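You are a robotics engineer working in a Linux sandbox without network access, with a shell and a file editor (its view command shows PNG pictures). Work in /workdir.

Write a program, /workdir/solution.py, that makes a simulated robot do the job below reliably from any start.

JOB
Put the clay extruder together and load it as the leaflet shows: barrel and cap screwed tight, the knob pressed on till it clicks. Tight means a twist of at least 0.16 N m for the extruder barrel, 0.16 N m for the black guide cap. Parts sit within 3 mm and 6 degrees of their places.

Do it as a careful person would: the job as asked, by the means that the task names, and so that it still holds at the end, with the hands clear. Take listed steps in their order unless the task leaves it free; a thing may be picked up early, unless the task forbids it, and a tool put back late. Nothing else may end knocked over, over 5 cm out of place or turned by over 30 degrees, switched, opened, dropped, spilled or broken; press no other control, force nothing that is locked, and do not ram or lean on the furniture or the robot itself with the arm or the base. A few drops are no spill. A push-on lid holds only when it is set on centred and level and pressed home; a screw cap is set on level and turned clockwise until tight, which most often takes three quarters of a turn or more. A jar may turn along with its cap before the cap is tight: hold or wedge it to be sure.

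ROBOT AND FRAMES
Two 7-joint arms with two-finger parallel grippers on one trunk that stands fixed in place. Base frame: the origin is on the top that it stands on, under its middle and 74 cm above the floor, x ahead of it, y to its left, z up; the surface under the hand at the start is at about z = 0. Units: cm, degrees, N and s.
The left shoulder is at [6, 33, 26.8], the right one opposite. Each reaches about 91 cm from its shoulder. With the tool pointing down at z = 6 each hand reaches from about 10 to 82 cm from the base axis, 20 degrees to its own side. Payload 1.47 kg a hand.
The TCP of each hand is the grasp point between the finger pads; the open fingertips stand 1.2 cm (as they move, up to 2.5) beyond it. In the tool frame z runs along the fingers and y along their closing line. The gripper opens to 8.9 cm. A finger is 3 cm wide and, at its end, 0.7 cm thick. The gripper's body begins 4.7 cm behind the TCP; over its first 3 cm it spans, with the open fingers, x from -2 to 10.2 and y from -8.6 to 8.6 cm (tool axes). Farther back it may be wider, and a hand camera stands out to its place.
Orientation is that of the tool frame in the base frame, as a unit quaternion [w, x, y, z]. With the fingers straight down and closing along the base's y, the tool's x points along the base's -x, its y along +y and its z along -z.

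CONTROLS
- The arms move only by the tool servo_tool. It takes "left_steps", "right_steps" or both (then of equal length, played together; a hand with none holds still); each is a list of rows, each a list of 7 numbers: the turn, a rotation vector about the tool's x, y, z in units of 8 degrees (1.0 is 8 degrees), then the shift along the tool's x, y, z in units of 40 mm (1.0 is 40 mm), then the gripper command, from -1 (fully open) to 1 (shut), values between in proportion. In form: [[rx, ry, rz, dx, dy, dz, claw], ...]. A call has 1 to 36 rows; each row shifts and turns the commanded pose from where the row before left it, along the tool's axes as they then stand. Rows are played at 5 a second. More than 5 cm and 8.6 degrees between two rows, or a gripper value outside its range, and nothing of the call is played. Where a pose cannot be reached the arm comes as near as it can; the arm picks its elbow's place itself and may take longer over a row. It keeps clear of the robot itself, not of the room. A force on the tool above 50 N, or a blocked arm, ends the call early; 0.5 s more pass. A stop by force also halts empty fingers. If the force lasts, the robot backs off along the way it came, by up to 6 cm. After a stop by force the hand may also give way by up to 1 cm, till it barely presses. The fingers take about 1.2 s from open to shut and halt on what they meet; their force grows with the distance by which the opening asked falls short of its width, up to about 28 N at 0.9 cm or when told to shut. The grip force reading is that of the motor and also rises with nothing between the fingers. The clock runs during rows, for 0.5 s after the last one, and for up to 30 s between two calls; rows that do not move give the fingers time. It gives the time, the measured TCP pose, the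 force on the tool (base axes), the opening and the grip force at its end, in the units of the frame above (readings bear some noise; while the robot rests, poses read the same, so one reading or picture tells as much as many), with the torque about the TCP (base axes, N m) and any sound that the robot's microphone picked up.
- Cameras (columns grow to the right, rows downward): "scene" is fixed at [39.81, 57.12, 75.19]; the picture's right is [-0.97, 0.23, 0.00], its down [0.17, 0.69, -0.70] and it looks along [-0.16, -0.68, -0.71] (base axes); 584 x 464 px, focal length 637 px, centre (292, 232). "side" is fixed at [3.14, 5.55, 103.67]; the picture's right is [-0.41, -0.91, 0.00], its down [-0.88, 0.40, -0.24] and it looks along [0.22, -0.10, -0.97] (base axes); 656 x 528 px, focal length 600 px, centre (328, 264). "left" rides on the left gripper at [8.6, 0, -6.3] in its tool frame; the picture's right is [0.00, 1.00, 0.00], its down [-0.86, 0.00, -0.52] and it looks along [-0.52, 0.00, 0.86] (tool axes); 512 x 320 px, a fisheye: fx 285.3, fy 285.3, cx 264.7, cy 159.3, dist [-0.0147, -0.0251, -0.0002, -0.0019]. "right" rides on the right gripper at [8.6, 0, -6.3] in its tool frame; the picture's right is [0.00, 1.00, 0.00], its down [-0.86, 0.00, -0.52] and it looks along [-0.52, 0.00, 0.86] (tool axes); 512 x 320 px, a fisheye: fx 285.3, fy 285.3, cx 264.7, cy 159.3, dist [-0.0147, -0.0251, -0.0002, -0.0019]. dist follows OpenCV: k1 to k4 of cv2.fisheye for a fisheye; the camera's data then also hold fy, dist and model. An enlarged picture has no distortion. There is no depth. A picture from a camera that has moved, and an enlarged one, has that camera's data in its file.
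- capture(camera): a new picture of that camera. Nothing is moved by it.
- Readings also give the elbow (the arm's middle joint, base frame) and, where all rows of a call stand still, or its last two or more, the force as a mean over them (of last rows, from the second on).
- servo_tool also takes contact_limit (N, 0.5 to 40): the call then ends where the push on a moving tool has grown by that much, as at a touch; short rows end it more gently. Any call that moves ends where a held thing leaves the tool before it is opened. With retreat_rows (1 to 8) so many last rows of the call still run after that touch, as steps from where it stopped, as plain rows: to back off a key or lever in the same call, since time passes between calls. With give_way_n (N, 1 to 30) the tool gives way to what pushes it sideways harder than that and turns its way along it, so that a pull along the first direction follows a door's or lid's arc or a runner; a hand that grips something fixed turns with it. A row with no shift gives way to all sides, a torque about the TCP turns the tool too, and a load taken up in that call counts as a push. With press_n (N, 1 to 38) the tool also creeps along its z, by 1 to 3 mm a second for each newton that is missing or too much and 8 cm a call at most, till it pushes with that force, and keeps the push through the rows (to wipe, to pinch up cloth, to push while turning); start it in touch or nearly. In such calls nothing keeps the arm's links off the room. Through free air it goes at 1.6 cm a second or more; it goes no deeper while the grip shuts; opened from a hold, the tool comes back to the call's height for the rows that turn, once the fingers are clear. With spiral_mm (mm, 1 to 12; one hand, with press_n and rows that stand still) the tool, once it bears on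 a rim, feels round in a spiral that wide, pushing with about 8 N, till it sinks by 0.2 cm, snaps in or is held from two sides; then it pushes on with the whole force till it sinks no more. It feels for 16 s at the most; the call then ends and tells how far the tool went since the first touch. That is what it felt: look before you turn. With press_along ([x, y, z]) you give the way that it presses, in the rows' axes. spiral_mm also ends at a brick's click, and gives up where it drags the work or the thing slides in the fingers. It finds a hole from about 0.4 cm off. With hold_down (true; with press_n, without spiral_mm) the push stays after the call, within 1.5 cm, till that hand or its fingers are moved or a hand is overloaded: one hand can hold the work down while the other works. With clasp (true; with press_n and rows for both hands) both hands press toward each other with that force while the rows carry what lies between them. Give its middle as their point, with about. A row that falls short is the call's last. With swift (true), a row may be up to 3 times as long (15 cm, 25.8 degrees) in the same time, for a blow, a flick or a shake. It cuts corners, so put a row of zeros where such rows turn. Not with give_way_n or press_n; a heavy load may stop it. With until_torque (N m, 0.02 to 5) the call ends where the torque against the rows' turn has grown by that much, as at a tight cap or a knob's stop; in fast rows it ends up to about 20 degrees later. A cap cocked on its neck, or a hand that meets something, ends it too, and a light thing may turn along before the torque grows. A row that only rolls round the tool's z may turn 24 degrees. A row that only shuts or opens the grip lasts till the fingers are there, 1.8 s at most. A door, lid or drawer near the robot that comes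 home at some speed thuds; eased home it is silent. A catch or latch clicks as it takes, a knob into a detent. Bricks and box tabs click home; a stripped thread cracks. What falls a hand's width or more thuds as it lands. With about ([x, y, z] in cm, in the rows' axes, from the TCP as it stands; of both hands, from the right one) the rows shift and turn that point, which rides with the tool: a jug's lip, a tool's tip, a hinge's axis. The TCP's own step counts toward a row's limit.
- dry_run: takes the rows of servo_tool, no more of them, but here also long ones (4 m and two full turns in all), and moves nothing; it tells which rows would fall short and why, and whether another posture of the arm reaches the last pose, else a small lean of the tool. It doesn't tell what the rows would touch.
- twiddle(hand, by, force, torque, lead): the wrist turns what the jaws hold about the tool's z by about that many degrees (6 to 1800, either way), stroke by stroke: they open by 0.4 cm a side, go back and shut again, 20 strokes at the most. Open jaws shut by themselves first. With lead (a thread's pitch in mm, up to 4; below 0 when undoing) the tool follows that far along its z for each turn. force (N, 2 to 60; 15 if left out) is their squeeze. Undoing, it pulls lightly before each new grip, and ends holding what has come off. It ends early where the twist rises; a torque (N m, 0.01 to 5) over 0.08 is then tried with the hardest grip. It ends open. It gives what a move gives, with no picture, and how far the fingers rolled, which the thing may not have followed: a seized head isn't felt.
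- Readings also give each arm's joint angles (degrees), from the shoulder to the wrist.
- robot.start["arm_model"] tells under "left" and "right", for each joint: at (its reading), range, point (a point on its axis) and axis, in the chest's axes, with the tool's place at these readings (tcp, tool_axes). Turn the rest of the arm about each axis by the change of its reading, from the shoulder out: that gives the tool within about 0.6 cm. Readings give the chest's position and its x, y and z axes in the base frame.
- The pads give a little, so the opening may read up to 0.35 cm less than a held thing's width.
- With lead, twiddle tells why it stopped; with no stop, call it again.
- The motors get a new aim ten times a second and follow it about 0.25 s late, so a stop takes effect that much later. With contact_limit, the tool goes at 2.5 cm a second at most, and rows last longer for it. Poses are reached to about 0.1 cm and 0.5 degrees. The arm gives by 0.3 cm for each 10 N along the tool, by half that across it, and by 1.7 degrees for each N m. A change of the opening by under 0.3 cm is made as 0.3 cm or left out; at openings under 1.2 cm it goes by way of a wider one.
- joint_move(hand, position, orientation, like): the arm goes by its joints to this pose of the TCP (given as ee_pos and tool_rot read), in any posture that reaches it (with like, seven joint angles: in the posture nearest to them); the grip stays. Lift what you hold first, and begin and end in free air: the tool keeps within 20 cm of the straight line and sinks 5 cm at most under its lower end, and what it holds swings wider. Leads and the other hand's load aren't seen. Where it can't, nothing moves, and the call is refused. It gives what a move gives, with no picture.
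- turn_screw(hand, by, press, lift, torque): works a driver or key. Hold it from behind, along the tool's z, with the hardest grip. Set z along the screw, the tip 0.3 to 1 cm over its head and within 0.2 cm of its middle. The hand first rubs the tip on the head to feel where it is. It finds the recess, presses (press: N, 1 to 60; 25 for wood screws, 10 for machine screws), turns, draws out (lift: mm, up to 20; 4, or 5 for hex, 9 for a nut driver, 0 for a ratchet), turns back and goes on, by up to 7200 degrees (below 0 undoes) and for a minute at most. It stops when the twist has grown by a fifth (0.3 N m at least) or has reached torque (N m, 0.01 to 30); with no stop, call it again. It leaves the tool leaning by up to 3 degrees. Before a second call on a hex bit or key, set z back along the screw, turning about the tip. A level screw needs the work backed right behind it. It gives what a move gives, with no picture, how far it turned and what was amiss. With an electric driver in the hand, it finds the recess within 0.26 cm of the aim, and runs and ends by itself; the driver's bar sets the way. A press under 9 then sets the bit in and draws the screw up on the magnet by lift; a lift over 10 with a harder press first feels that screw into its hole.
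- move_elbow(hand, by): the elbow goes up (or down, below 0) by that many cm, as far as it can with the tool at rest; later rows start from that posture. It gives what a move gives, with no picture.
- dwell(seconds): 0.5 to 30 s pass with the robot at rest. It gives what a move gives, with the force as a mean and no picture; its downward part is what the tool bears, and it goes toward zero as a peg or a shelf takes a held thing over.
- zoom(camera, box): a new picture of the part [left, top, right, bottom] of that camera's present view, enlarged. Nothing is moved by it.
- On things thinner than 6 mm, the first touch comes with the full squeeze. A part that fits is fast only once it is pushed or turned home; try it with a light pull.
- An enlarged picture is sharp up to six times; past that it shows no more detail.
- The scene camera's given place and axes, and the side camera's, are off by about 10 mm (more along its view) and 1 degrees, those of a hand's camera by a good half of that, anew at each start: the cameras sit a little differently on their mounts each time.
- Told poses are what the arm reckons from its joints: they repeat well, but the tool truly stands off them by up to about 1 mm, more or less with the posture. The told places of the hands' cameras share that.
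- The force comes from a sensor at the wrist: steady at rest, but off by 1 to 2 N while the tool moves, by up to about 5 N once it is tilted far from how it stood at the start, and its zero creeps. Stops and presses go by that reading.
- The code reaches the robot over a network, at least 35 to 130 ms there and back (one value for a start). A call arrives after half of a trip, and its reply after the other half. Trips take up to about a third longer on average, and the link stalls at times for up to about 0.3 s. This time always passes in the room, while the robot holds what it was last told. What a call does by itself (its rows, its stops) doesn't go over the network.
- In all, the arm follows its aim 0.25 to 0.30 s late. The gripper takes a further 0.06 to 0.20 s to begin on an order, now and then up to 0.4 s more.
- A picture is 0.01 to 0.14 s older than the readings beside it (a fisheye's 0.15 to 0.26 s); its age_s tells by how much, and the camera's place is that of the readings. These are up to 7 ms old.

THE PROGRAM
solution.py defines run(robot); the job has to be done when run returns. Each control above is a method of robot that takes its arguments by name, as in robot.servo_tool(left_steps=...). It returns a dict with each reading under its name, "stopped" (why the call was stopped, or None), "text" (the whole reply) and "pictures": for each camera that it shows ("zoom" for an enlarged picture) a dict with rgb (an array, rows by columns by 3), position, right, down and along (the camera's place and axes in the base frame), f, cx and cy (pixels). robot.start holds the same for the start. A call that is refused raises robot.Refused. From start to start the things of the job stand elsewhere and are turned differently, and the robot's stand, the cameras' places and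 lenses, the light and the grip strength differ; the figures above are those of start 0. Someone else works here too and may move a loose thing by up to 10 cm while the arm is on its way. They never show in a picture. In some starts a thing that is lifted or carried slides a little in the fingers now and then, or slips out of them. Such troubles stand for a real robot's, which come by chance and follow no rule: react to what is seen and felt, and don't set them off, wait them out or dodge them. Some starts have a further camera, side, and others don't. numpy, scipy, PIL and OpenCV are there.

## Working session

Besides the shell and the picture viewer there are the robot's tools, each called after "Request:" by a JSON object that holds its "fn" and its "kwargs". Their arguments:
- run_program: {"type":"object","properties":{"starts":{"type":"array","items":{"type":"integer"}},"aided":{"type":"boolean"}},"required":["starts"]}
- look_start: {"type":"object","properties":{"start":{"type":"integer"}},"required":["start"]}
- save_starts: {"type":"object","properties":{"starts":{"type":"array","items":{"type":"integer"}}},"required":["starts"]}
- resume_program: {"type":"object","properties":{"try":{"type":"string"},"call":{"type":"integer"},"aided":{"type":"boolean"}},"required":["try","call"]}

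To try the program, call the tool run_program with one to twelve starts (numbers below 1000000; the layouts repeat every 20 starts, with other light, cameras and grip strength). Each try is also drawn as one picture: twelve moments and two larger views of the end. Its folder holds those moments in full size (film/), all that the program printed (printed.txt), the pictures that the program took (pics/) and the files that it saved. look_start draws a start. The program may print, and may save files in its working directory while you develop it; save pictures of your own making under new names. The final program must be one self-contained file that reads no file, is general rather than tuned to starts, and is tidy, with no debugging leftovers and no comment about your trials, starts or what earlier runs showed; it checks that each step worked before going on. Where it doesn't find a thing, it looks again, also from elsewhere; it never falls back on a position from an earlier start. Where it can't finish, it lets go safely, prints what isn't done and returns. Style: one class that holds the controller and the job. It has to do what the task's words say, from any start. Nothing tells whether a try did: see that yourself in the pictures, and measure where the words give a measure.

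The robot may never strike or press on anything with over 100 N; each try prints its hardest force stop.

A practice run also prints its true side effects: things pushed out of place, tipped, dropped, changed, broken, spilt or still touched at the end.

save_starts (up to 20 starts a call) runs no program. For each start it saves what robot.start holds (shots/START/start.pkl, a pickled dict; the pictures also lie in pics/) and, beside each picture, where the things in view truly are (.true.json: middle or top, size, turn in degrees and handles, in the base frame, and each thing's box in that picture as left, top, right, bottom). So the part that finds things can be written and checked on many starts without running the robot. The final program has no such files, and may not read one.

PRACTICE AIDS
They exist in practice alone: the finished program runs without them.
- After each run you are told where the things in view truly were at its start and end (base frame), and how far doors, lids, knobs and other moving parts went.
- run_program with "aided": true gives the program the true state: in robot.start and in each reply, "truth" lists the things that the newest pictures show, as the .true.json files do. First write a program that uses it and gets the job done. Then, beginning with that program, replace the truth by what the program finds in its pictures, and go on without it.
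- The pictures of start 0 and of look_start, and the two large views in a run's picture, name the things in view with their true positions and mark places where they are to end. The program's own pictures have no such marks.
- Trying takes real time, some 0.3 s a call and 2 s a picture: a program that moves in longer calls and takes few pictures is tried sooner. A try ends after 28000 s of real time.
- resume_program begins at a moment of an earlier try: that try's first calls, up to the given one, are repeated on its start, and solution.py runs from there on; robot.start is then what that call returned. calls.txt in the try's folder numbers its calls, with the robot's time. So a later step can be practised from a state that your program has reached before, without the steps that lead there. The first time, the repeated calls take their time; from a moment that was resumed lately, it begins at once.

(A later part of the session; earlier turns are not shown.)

Request:
{"fn": "run_program", "kwargs": {"starts": [4000,4001,4002,4003,4004,4005,4006,4007,4008,4009], "aided": false}}

```text
start 4000: the program ran to its end; ended at 691 s after 303 calls; force stops 0; side effects: none; picture: runs/061_start4000/film.png
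truly, at the start (base frame, cm): catch dish middle [37.3, 8.9, 0.9], turned -112.0 degrees; red die middle [13.4, -1.9, 0.7], turned 41.0 degrees; brown clay plug middle [44.9, -19.8, 1.2], turned -171.0 degrees; white clay plug middle [20.6, 2.8, 1.2], turned -40.0 degrees; plunger middle [38.3, -15.2, 3.4], turned 167.0 degrees; extruder barrel middle [6.5, 20.8, 2.5], turned -11.0 degrees; black guide cap middle [38.1, -28.6, 0.8], turned 108.0 degrees; orange palm knob middle [22.8, -42.7, 1.1], turned 57.0 degrees; clay extruder leaflet middle [61.1, -0.9, 13.3], turned -84.0 degrees; green die middle [26.5, 11.0, 0.7], turned -90.0 degrees; stoneware crock middle [67.0, -53.0, 5.0], turned -90.0 degrees; yellow die middle [27.5, 25.0, 0.7], turned -90.0 degrees
truly, at the end (base frame, cm): catch dish middle [30.6, -4.0, 1.7], turned -90.0 degrees; red die middle [32.5, -4.0, 7.0], turned 0.0 degrees; brown clay plug middle [32.5, -4.0, 8.9], turned -150.0 degrees; white clay plug middle [32.5, -3.9, 11.3], turned -39.0 degrees; plunger middle [32.5, -4.0, 15.9], turned -178.0 degrees; extruder barrel middle [32.5, -4.0, 10.0], turned -46.0 degrees; black guide cap middle [32.5, -4.0, 14.0], turned 131.0 degrees; orange palm knob middle [32.5, -4.0, 19.6], turned 115.0 degrees
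The extruder is put together and loaded.

start 4001: the program ran to its end; ended at 662 s after 295 calls; force stops 0; side effects: none; picture: runs/061_start4001/film.png
truly, at the start (base frame, cm): catch dish middle [44.2, 23.4, 0.9], turned -174.0 degrees; red die middle [27.3, 0.3, 0.7], turned 161.0 degrees; brown clay plug middle [15.6, 4.3, 1.2], turned -47.0 degrees; white clay plug middle [23.2, -29.0, 1.2], turned -95.0 degrees; plunger middle [26.7, -19.3, 3.4], turned 105.0 degrees; extruder barrel middle [43.2, 2.9, 2.5], turned -91.0 degrees; black guide cap middle [41.3, -31.8, 0.8], turned 56.0 degrees; orange palm knob middle [42.0, -16.8, 1.1], turned -157.0 degrees; green die middle [26.5, 6.0, 0.7], turned -90.0 degrees; yellow die middle [27.5, 20.0, 0.7], turned -90.0 degrees; clay extruder leaflet middle [63.2, -13.5, 13.3], turned -94.0 degrees
truly, at the end (base frame, cm): catch dish middle [30.6, -8.9, 1.7], turned 90.0 degrees; red die middle [32.5, -9.0, 7.0], turned -180.0 degrees; brown clay plug middle [32.6, -9.0, 8.9], turned -18.0 degrees; white clay plug middle [32.4, -8.9, 11.3], turned -44.0 degrees; plunger middle [32.5, -9.0, 15.9], turned 105.0 degrees; extruder barrel middle [32.5, -9.0, 10.0], turned -57.0 degrees; black guide cap middle [32.5, -9.0, 14.0], turned 91.0 degrees; orange palm knob middle [32.5, -9.0, 19.6], turned -81.0 degrees
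Once more: the dish is not under the hand.
The extruder is put together and loaded.

start 4002: the program ran to its end; ended at 799 s after 342 calls; force stops 0; side effects: none; picture: runs/061_start4002/film.png
truly, at the start (base frame, cm): catch dish middle [44.5, 31.7, 0.9], turned -19.0 degrees; red die middle [33.3, 5.3, 0.7], turned -33.0 degrees; brown clay plug middle [32.4, -38.6, 1.2], turned 87.0 degrees; white clay plug middle [43.1, -9.2, 1.2], turned -100.0 degrees; plunger middle [27.0, -41.7, 3.4], turned 102.0 degrees; extruder barrel middle [42.4, 16.8, 2.5], turned 5.0 degrees; black guide cap middle [34.8, -21.5, 0.8], turned -156.0 degrees; orange palm knob middle [17.0, -14.5, 1.1], turned 102.0 degrees; clay extruder leaflet middle [59.2, -1.1, 13.3], turned -90.0 degrees; green die middle [26.5, 6.0, 0.7], turned -90.0 degrees; stoneware crock middle [67.0, -58.0, 5.0], turned -90.0 degrees; yellow die middle [27.5, 20.0, 0.7], turned -90.0 degrees
truly, at the end (base frame, cm): catch dish middle [30.6, -9.0, 1.7], turned -90.0 degrees; red die middle [32.5, -9.0, 7.0], turned 0.0 degrees; brown clay plug middle [32.6, -9.0, 8.9], turned 100.0 degrees; white clay plug middle [32.6, -9.0, 11.3], turned 108.0 degrees; plunger middle [32.5, -8.9, 15.9], turned 117.0 degrees; extruder barrel middle [32.5, -9.0, 10.0], turned -139.0 degrees; black guide cap middle [32.5, -9.0, 14.0], turned -126.0 degrees; orange palm knob middle [32.5, -8.9, 19.6], turned 102.0 degrees
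Once more: the dish is not under the hand.
The extruder is put together and loaded.

start 4003: the program ran to its end; ended at 936 s after 402 calls; force stops 0; side effects: none; picture: runs/061_start4003/film.png
truly, at the start (base frame, cm): catch dish middle [14.3, 20.1, 0.9], turned 22.0 degrees; red die middle [40.3, -4.5, 0.7], turned 89.0 degrees; brown clay plug middle [44.4, 12.9, 1.2], turned -22.0 degrees; white clay plug middle [21.6, -2.2, 1.2], turned 90.0 degrees; plunger middle [17.3, -10.9, 3.4], turned 125.0 degrees; extruder barrel middle [41.0, 31.2, 2.5], turned 0.0 degrees; black guide cap middle [12.6, 6.9, 0.8], turned -111.0 degrees; orange palm knob middle [42.1, -19.0, 1.1], turned -132.0 degrees; clay extruder leaflet middle [63.6, 7.0, 13.3], turned -89.0 degrees; yellow die middle [27.5, 35.0, 0.7], turned -90.0 degrees; green die middle [26.5, 21.0, 0.7], turned -90.0 degrees
truly, at the end (base frame, cm): catch dish middle [30.5, 6.0, 1.7], turned -90.0 degrees; red die middle [32.6, 6.0, 7.0], turned 90.0 degrees; brown clay plug middle [32.4, 6.1, 8.9], turned -79.0 degrees; white clay plug middle [32.5, 6.1, 11.3], turned 64.0 degrees; plunger middle [32.5, 6.0, 15.9], turned 120.0 degrees; extruder barrel middle [32.5, 6.0, 10.0], turned -12.0 degrees; black guide cap middle [32.5, 6.0, 14.0], turned -91.0 degrees; orange palm knob middle [32.5, 6.0, 19.6], turned -117.0 degrees
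Once more: the right hand falls short.
The extruder is put together and loaded.

start 4004: the program ran to its end; ended at 816 s after 350 calls; force stops 0; side effects: none; picture: runs/061_start4004/film.png
truly, at the start (base frame, cm): catch dish middle [48.3, 29.0, 0.9], turned 101.0 degrees; red die middle [16.1, 10.4, 0.7], turned -37.0 degrees; brown clay plug middle [44.2, 2.0, 1.2], turned -145.0 degrees; white clay plug middle [43.4, -24.3, 1.2], turned -82.0 degrees; plunger middle [43.3, -5.4, 3.4], turned 16.0 degrees; extruder barrel middle [34.8, 16.4, 2.5], turned -118.0 degrees; black guide cap middle [22.9, -23.6, 0.8], turned 52.0 degrees; orange palm knob middle [44.4, -17.8, 1.1], turned 94.0 degrees; clay extruder leaflet middle [58.1, -6.7, 13.3], turned -90.0 degrees; green die middle [26.5, 16.0, 0.7], turned -90.0 degrees; yellow die middle [27.5, 30.0, 0.7], turned -90.0 degrees; stoneware crock middle [67.0, -48.0, 5.0], turned -90.0 degrees
truly, at the end (base frame, cm): catch dish middle [30.6, 1.0, 1.7], turned -90.0 degrees; red die middle [32.6, 1.1, 7.0], turned -90.0 degrees; brown clay plug middle [32.6, 1.1, 8.9], turned 171.0 degrees; white clay plug middle [32.5, 1.1, 11.3], turned -127.0 degrees; plunger middle [32.5, 1.0, 15.9], turned 1.0 degrees; extruder barrel middle [32.5, 1.0, 10.0], turned -117.0 degrees; black guide cap middle [32.5, 1.0, 14.0], turned 67.0 degrees; orange palm knob middle [32.5, 1.0, 19.6], turned 94.0 degrees
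Once more: the left hand was stopped in row 7 (left hand): the held thing left the tool; the commanded pose is now the measured one.
Once more: the left hand was stopped in row 7 (left hand): the held thing left the tool; the commanded pose is now the measured one.
The extruder is put together and loaded.

start 4005: the program ran to its end; ended at 756 s after 309 calls; force stops 0; side effects: none; picture: runs/061_start4005/film.png
truly, at the start (base frame, cm): catch dish middle [36.2, 27.9, 0.9], turned 153.0 degrees; red die middle [21.0, 11.0, 0.7], turned 100.0 degrees; brown clay plug middle [15.6, -26.4, 1.2], turned -179.0 degrees; white clay plug middle [31.2, -21.3, 1.2], turned -171.0 degrees; plunger middle [33.3, 18.4, 3.4], turned 88.0 degrees; extruder barrel middle [36.1, 41.8, 2.5], turned 92.0 degrees; black guide cap middle [30.2, -5.9, 0.8], turned 67.0 degrees; orange palm knob middle [40.6, -2.8, 1.1], turned -44.0 degrees; clay extruder leaflet middle [57.6, 13.6, 13.3], turned -88.0 degrees; green die middle [26.5, 21.0, 0.7], turned -90.0 degrees; yellow die middle [27.5, 35.0, 0.7], turned -90.0 degrees
truly, at the end (base frame, cm): catch dish middle [30.5, 6.1, 1.7], turned 90.0 degrees; red die middle [32.5, 6.0, 7.0], turned 90.0 degrees; brown clay plug middle [32.5, 6.0, 8.9], turned 136.0 degrees; white clay plug middle [32.4, 6.0, 11.3], turned -170.0 degrees; plunger middle [32.5, 6.0, 15.9], turned 86.0 degrees; extruder barrel middle [32.5, 6.0, 10.0], turned -74.0 degrees; black guide cap middle [32.5, 6.0, 14.0], turned 26.0 degrees; orange palm knob middle [32.5, 6.0, 19.6], turned -133.0 degrees
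Once more: the left hand was stopped in row 9 (left hand): the held thing left the tool; the commanded pose is now the measured one.
The extruder is put together and loaded.

start 4006: the program ran to its end; ended at 670 s after 290 calls; force stops 0; side effects: none; picture: runs/061_start4006/film.png
truly, at the start (base frame, cm): catch dish middle [42.0, 32.0, 0.9], turned 39.0 degrees; red die middle [21.3, -7.8, 0.7], turned -44.0 degrees; brown clay plug middle [17.4, 9.1, 1.2], turned 79.0 degrees; white clay plug middle [39.8, -18.0, 1.2], turned 106.0 degrees; plunger middle [42.9, 5.3, 3.4], turned 100.0 degrees; extruder barrel middle [18.8, 22.0, 2.5], turned -7.0 degrees; black guide cap middle [31.4, -23.9, 0.8], turned -149.0 degrees; orange palm knob middle [17.7, -20.9, 1.1], turned -60.0 degrees; clay extruder leaflet middle [61.8, -8.5, 13.3], turned -78.0 degrees; yellow die middle [27.5, 30.0, 0.7], turned -90.0 degrees; green die middle [26.5, 16.0, 0.7], turned -90.0 degrees
truly, at the end (base frame, cm): catch dish middle [30.6, 1.1, 1.7], turned -90.0 degrees; red die middle [32.5, 1.0, 7.0], turned 0.0 degrees; brown clay plug middle [32.5, 0.9, 8.9], turned 85.0 degrees; white clay plug middle [32.4, 1.1, 11.3], turned 116.0 degrees; plunger middle [32.5, 1.0, 15.9], turned 115.0 degrees; extruder barrel middle [32.5, 1.0, 10.0], turned -25.0 degrees; black guide cap middle [32.5, 1.0, 14.0], turned -135.0 degrees; orange palm knob middle [32.5, 1.0, 19.6], turned -30.0 degrees
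The extruder is put together and loaded.

start 4007: the program ran to its end; ended at 785 s after 343 calls; force stops 0; side effects: none; picture: runs/061_start4007/film.png
truly, at the start (base frame, cm): catch dish middle [26.4, 17.7, 0.9], turned 144.0 degrees; red die middle [11.2, -5.3, 0.7], turned 12.0 degrees; brown clay plug middle [42.5, -28.1, 1.2], turned -96.0 degrees; white clay plug middle [46.9, -42.7, 1.2], turned -115.0 degrees; plunger middle [47.7, -32.7, 3.4], turned -169.0 degrees; extruder barrel middle [24.6, -2.8, 2.5], turned 2.0 degrees; black guide cap middle [34.4, -48.8, 0.8], turned -43.0 degrees; orange palm knob middle [22.2, -41.4, 1.1], turned 27.0 degrees; clay extruder leaflet middle [55.0, 0.0, 13.3], turned -59.0 degrees; green die middle [18.0, -8.8, 0.7], turned -45.0 degrees; yellow die middle [8.8, 1.8, 0.7], turned -45.0 degrees
truly, at the end (base frame, cm): catch dish middle [31.5, -16.6, 1.7], turned 135.0 degrees; brown clay plug middle [32.9, -15.2, 8.9], turned -60.0 degrees; white clay plug middle [32.9, -15.3, 11.3], turned -56.0 degrees; plunger middle [32.9, -15.2, 15.9], turned -125.0 degrees; extruder barrel middle [32.9, -15.2, 10.0], turned -76.0 degrees; black guide cap middle [32.9, -15.2, 14.0], turned 24.0 degrees; orange palm knob middle [32.9, -15.2, 19.6], turned 11.0 degrees
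Once more: the dish is not under the hand.
The extruder is put together and loaded.

start 4008: the program ran to its end; ended at 823 s after 349 calls; force stops 0; side effects: none; picture: runs/061_start4008/film.png
truly, at the start (base frame, cm): catch dish middle [46.0, 30.5, 0.9], turned -71.0 degrees; red die middle [17.0, 7.4, 0.7], turned -114.0 degrees; brown clay plug middle [17.6, -4.3, 1.2], turned 111.0 degrees; white clay plug middle [36.3, -29.1, 1.2], turned 13.0 degrees; plunger middle [18.9, -26.6, 3.4], turned -132.0 degrees; extruder barrel middle [39.9, -7.9, 2.5], turned -30.0 degrees; black guide cap middle [42.5, 7.7, 0.8], turned 113.0 degrees; orange palm knob middle [28.7, -11.4, 1.1], turned 28.0 degrees; clay extruder leaflet middle [60.3, -11.6, 13.3], turned -84.0 degrees; green die middle [26.5, 16.0, 0.7], turned -90.0 degrees; yellow die middle [27.5, 30.0, 0.7], turned -90.0 degrees
truly, at the end (base frame, cm): catch dish middle [30.6, 1.0, 1.7], turned 90.0 degrees; red die middle [32.6, 1.0, 7.0], turned -180.0 degrees; brown clay plug middle [32.5, 1.0, 8.9], turned 101.0 degrees; white clay plug middle [32.5, 1.1, 11.3], turned 46.0 degrees; plunger middle [32.5, 1.0, 15.9], turned -102.0 degrees; extruder barrel middle [32.5, 1.0, 10.0], turned 172.0 degrees; black guide cap middle [32.5, 1.0, 14.0], turned 115.0 degrees; orange palm knob middle [32.5, 1.0, 19.6], turned 28.0 degrees
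The extruder is put together and loaded.

start 4009: the program ran to its end; ended at 810 s after 356 calls; force stops 0; side effects: none; picture: runs/061_start4009/film.png
truly, at the start (base frame, cm): catch dish middle [22.7, 31.9, 0.9], turned 56.0 degrees; red die middle [36.9, -2.7, 0.7], turned -39.0 degrees; brown clay plug middle [11.3, 2.2, 1.2], turned 177.0 degrees; white clay plug middle [20.0, -36.9, 1.2], turned -168.0 degrees; plunger middle [35.3, -21.2, 3.4], turned -58.0 degrees; extruder barrel middle [36.3, 9.2, 2.5], turned 13.0 degrees; black guide cap middle [32.0, -32.1, 0.8], turned 46.0 degrees; orange palm knob middle [6.0, -15.8, 1.1], turned -138.0 degrees; clay extruder leaflet middle [56.7, -9.3, 13.3], turned -85.0 degrees; green die middle [21.5, 6.0, 0.7], turned -90.0 degrees; yellow die middle [22.5, 20.0, 0.7], turned -90.0 degrees
truly, at the end (base frame, cm): catch dish middle [25.6, -9.0, 1.7], turned -90.0 degrees; red die middle [27.5, -9.0, 7.0], turned -90.0 degrees; brown clay plug middle [27.5, -9.0, 8.9], turned 174.0 degrees; white clay plug middle [27.5, -8.9, 11.3], turned -170.0 degrees; plunger middle [27.5, -9.0, 15.9], turned -58.0 degrees; extruder barrel middle [27.5, -9.0, 10.0], turned -50.0 degrees; black guide cap middle [27.5, -9.0, 14.0], turned 47.0 degrees; orange palm knob middle [27.5, -9.0, 19.6], turned -122.0 degrees
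The extruder is put together and loaded.
```

View /workdir/runs/061_start4004/film.png

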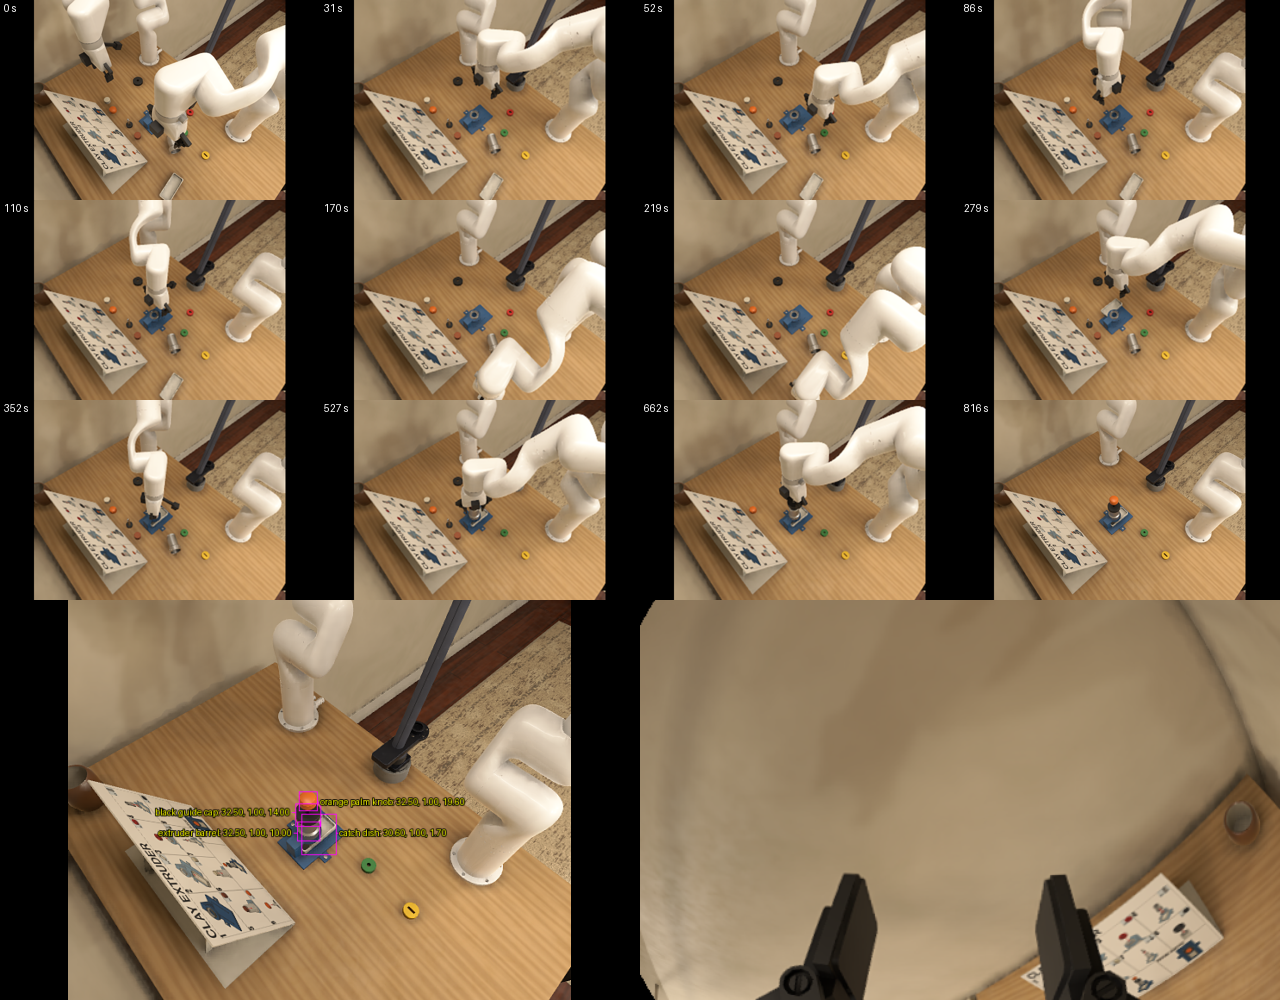

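```bash
cd /workdir && cmp solution.py runs/061_start4009/solution.py && cmp solution.py runs/060_start3010/solution.py && echo same; cat runs/06[01]*/printed.txt | sed 's/ in row.*held thing/: held thing/' | cut -c1-70 | sort | uniq -c; grep -c -i "truth\|open(\|pickle" solution.py
```

```text
same
      1 Once more: the brown plug is not under the hand.
      1 Once more: the die is not under the hand.
      4 Once more: the dish is not under the hand.
      3 Once more: the left hand was stopped: held thing left the tool; the co
      1 Once more: the right hand falls short.
      1 Once more: the white plug is not under the hand.
     20 The extruder is put together and loaded.
0
```

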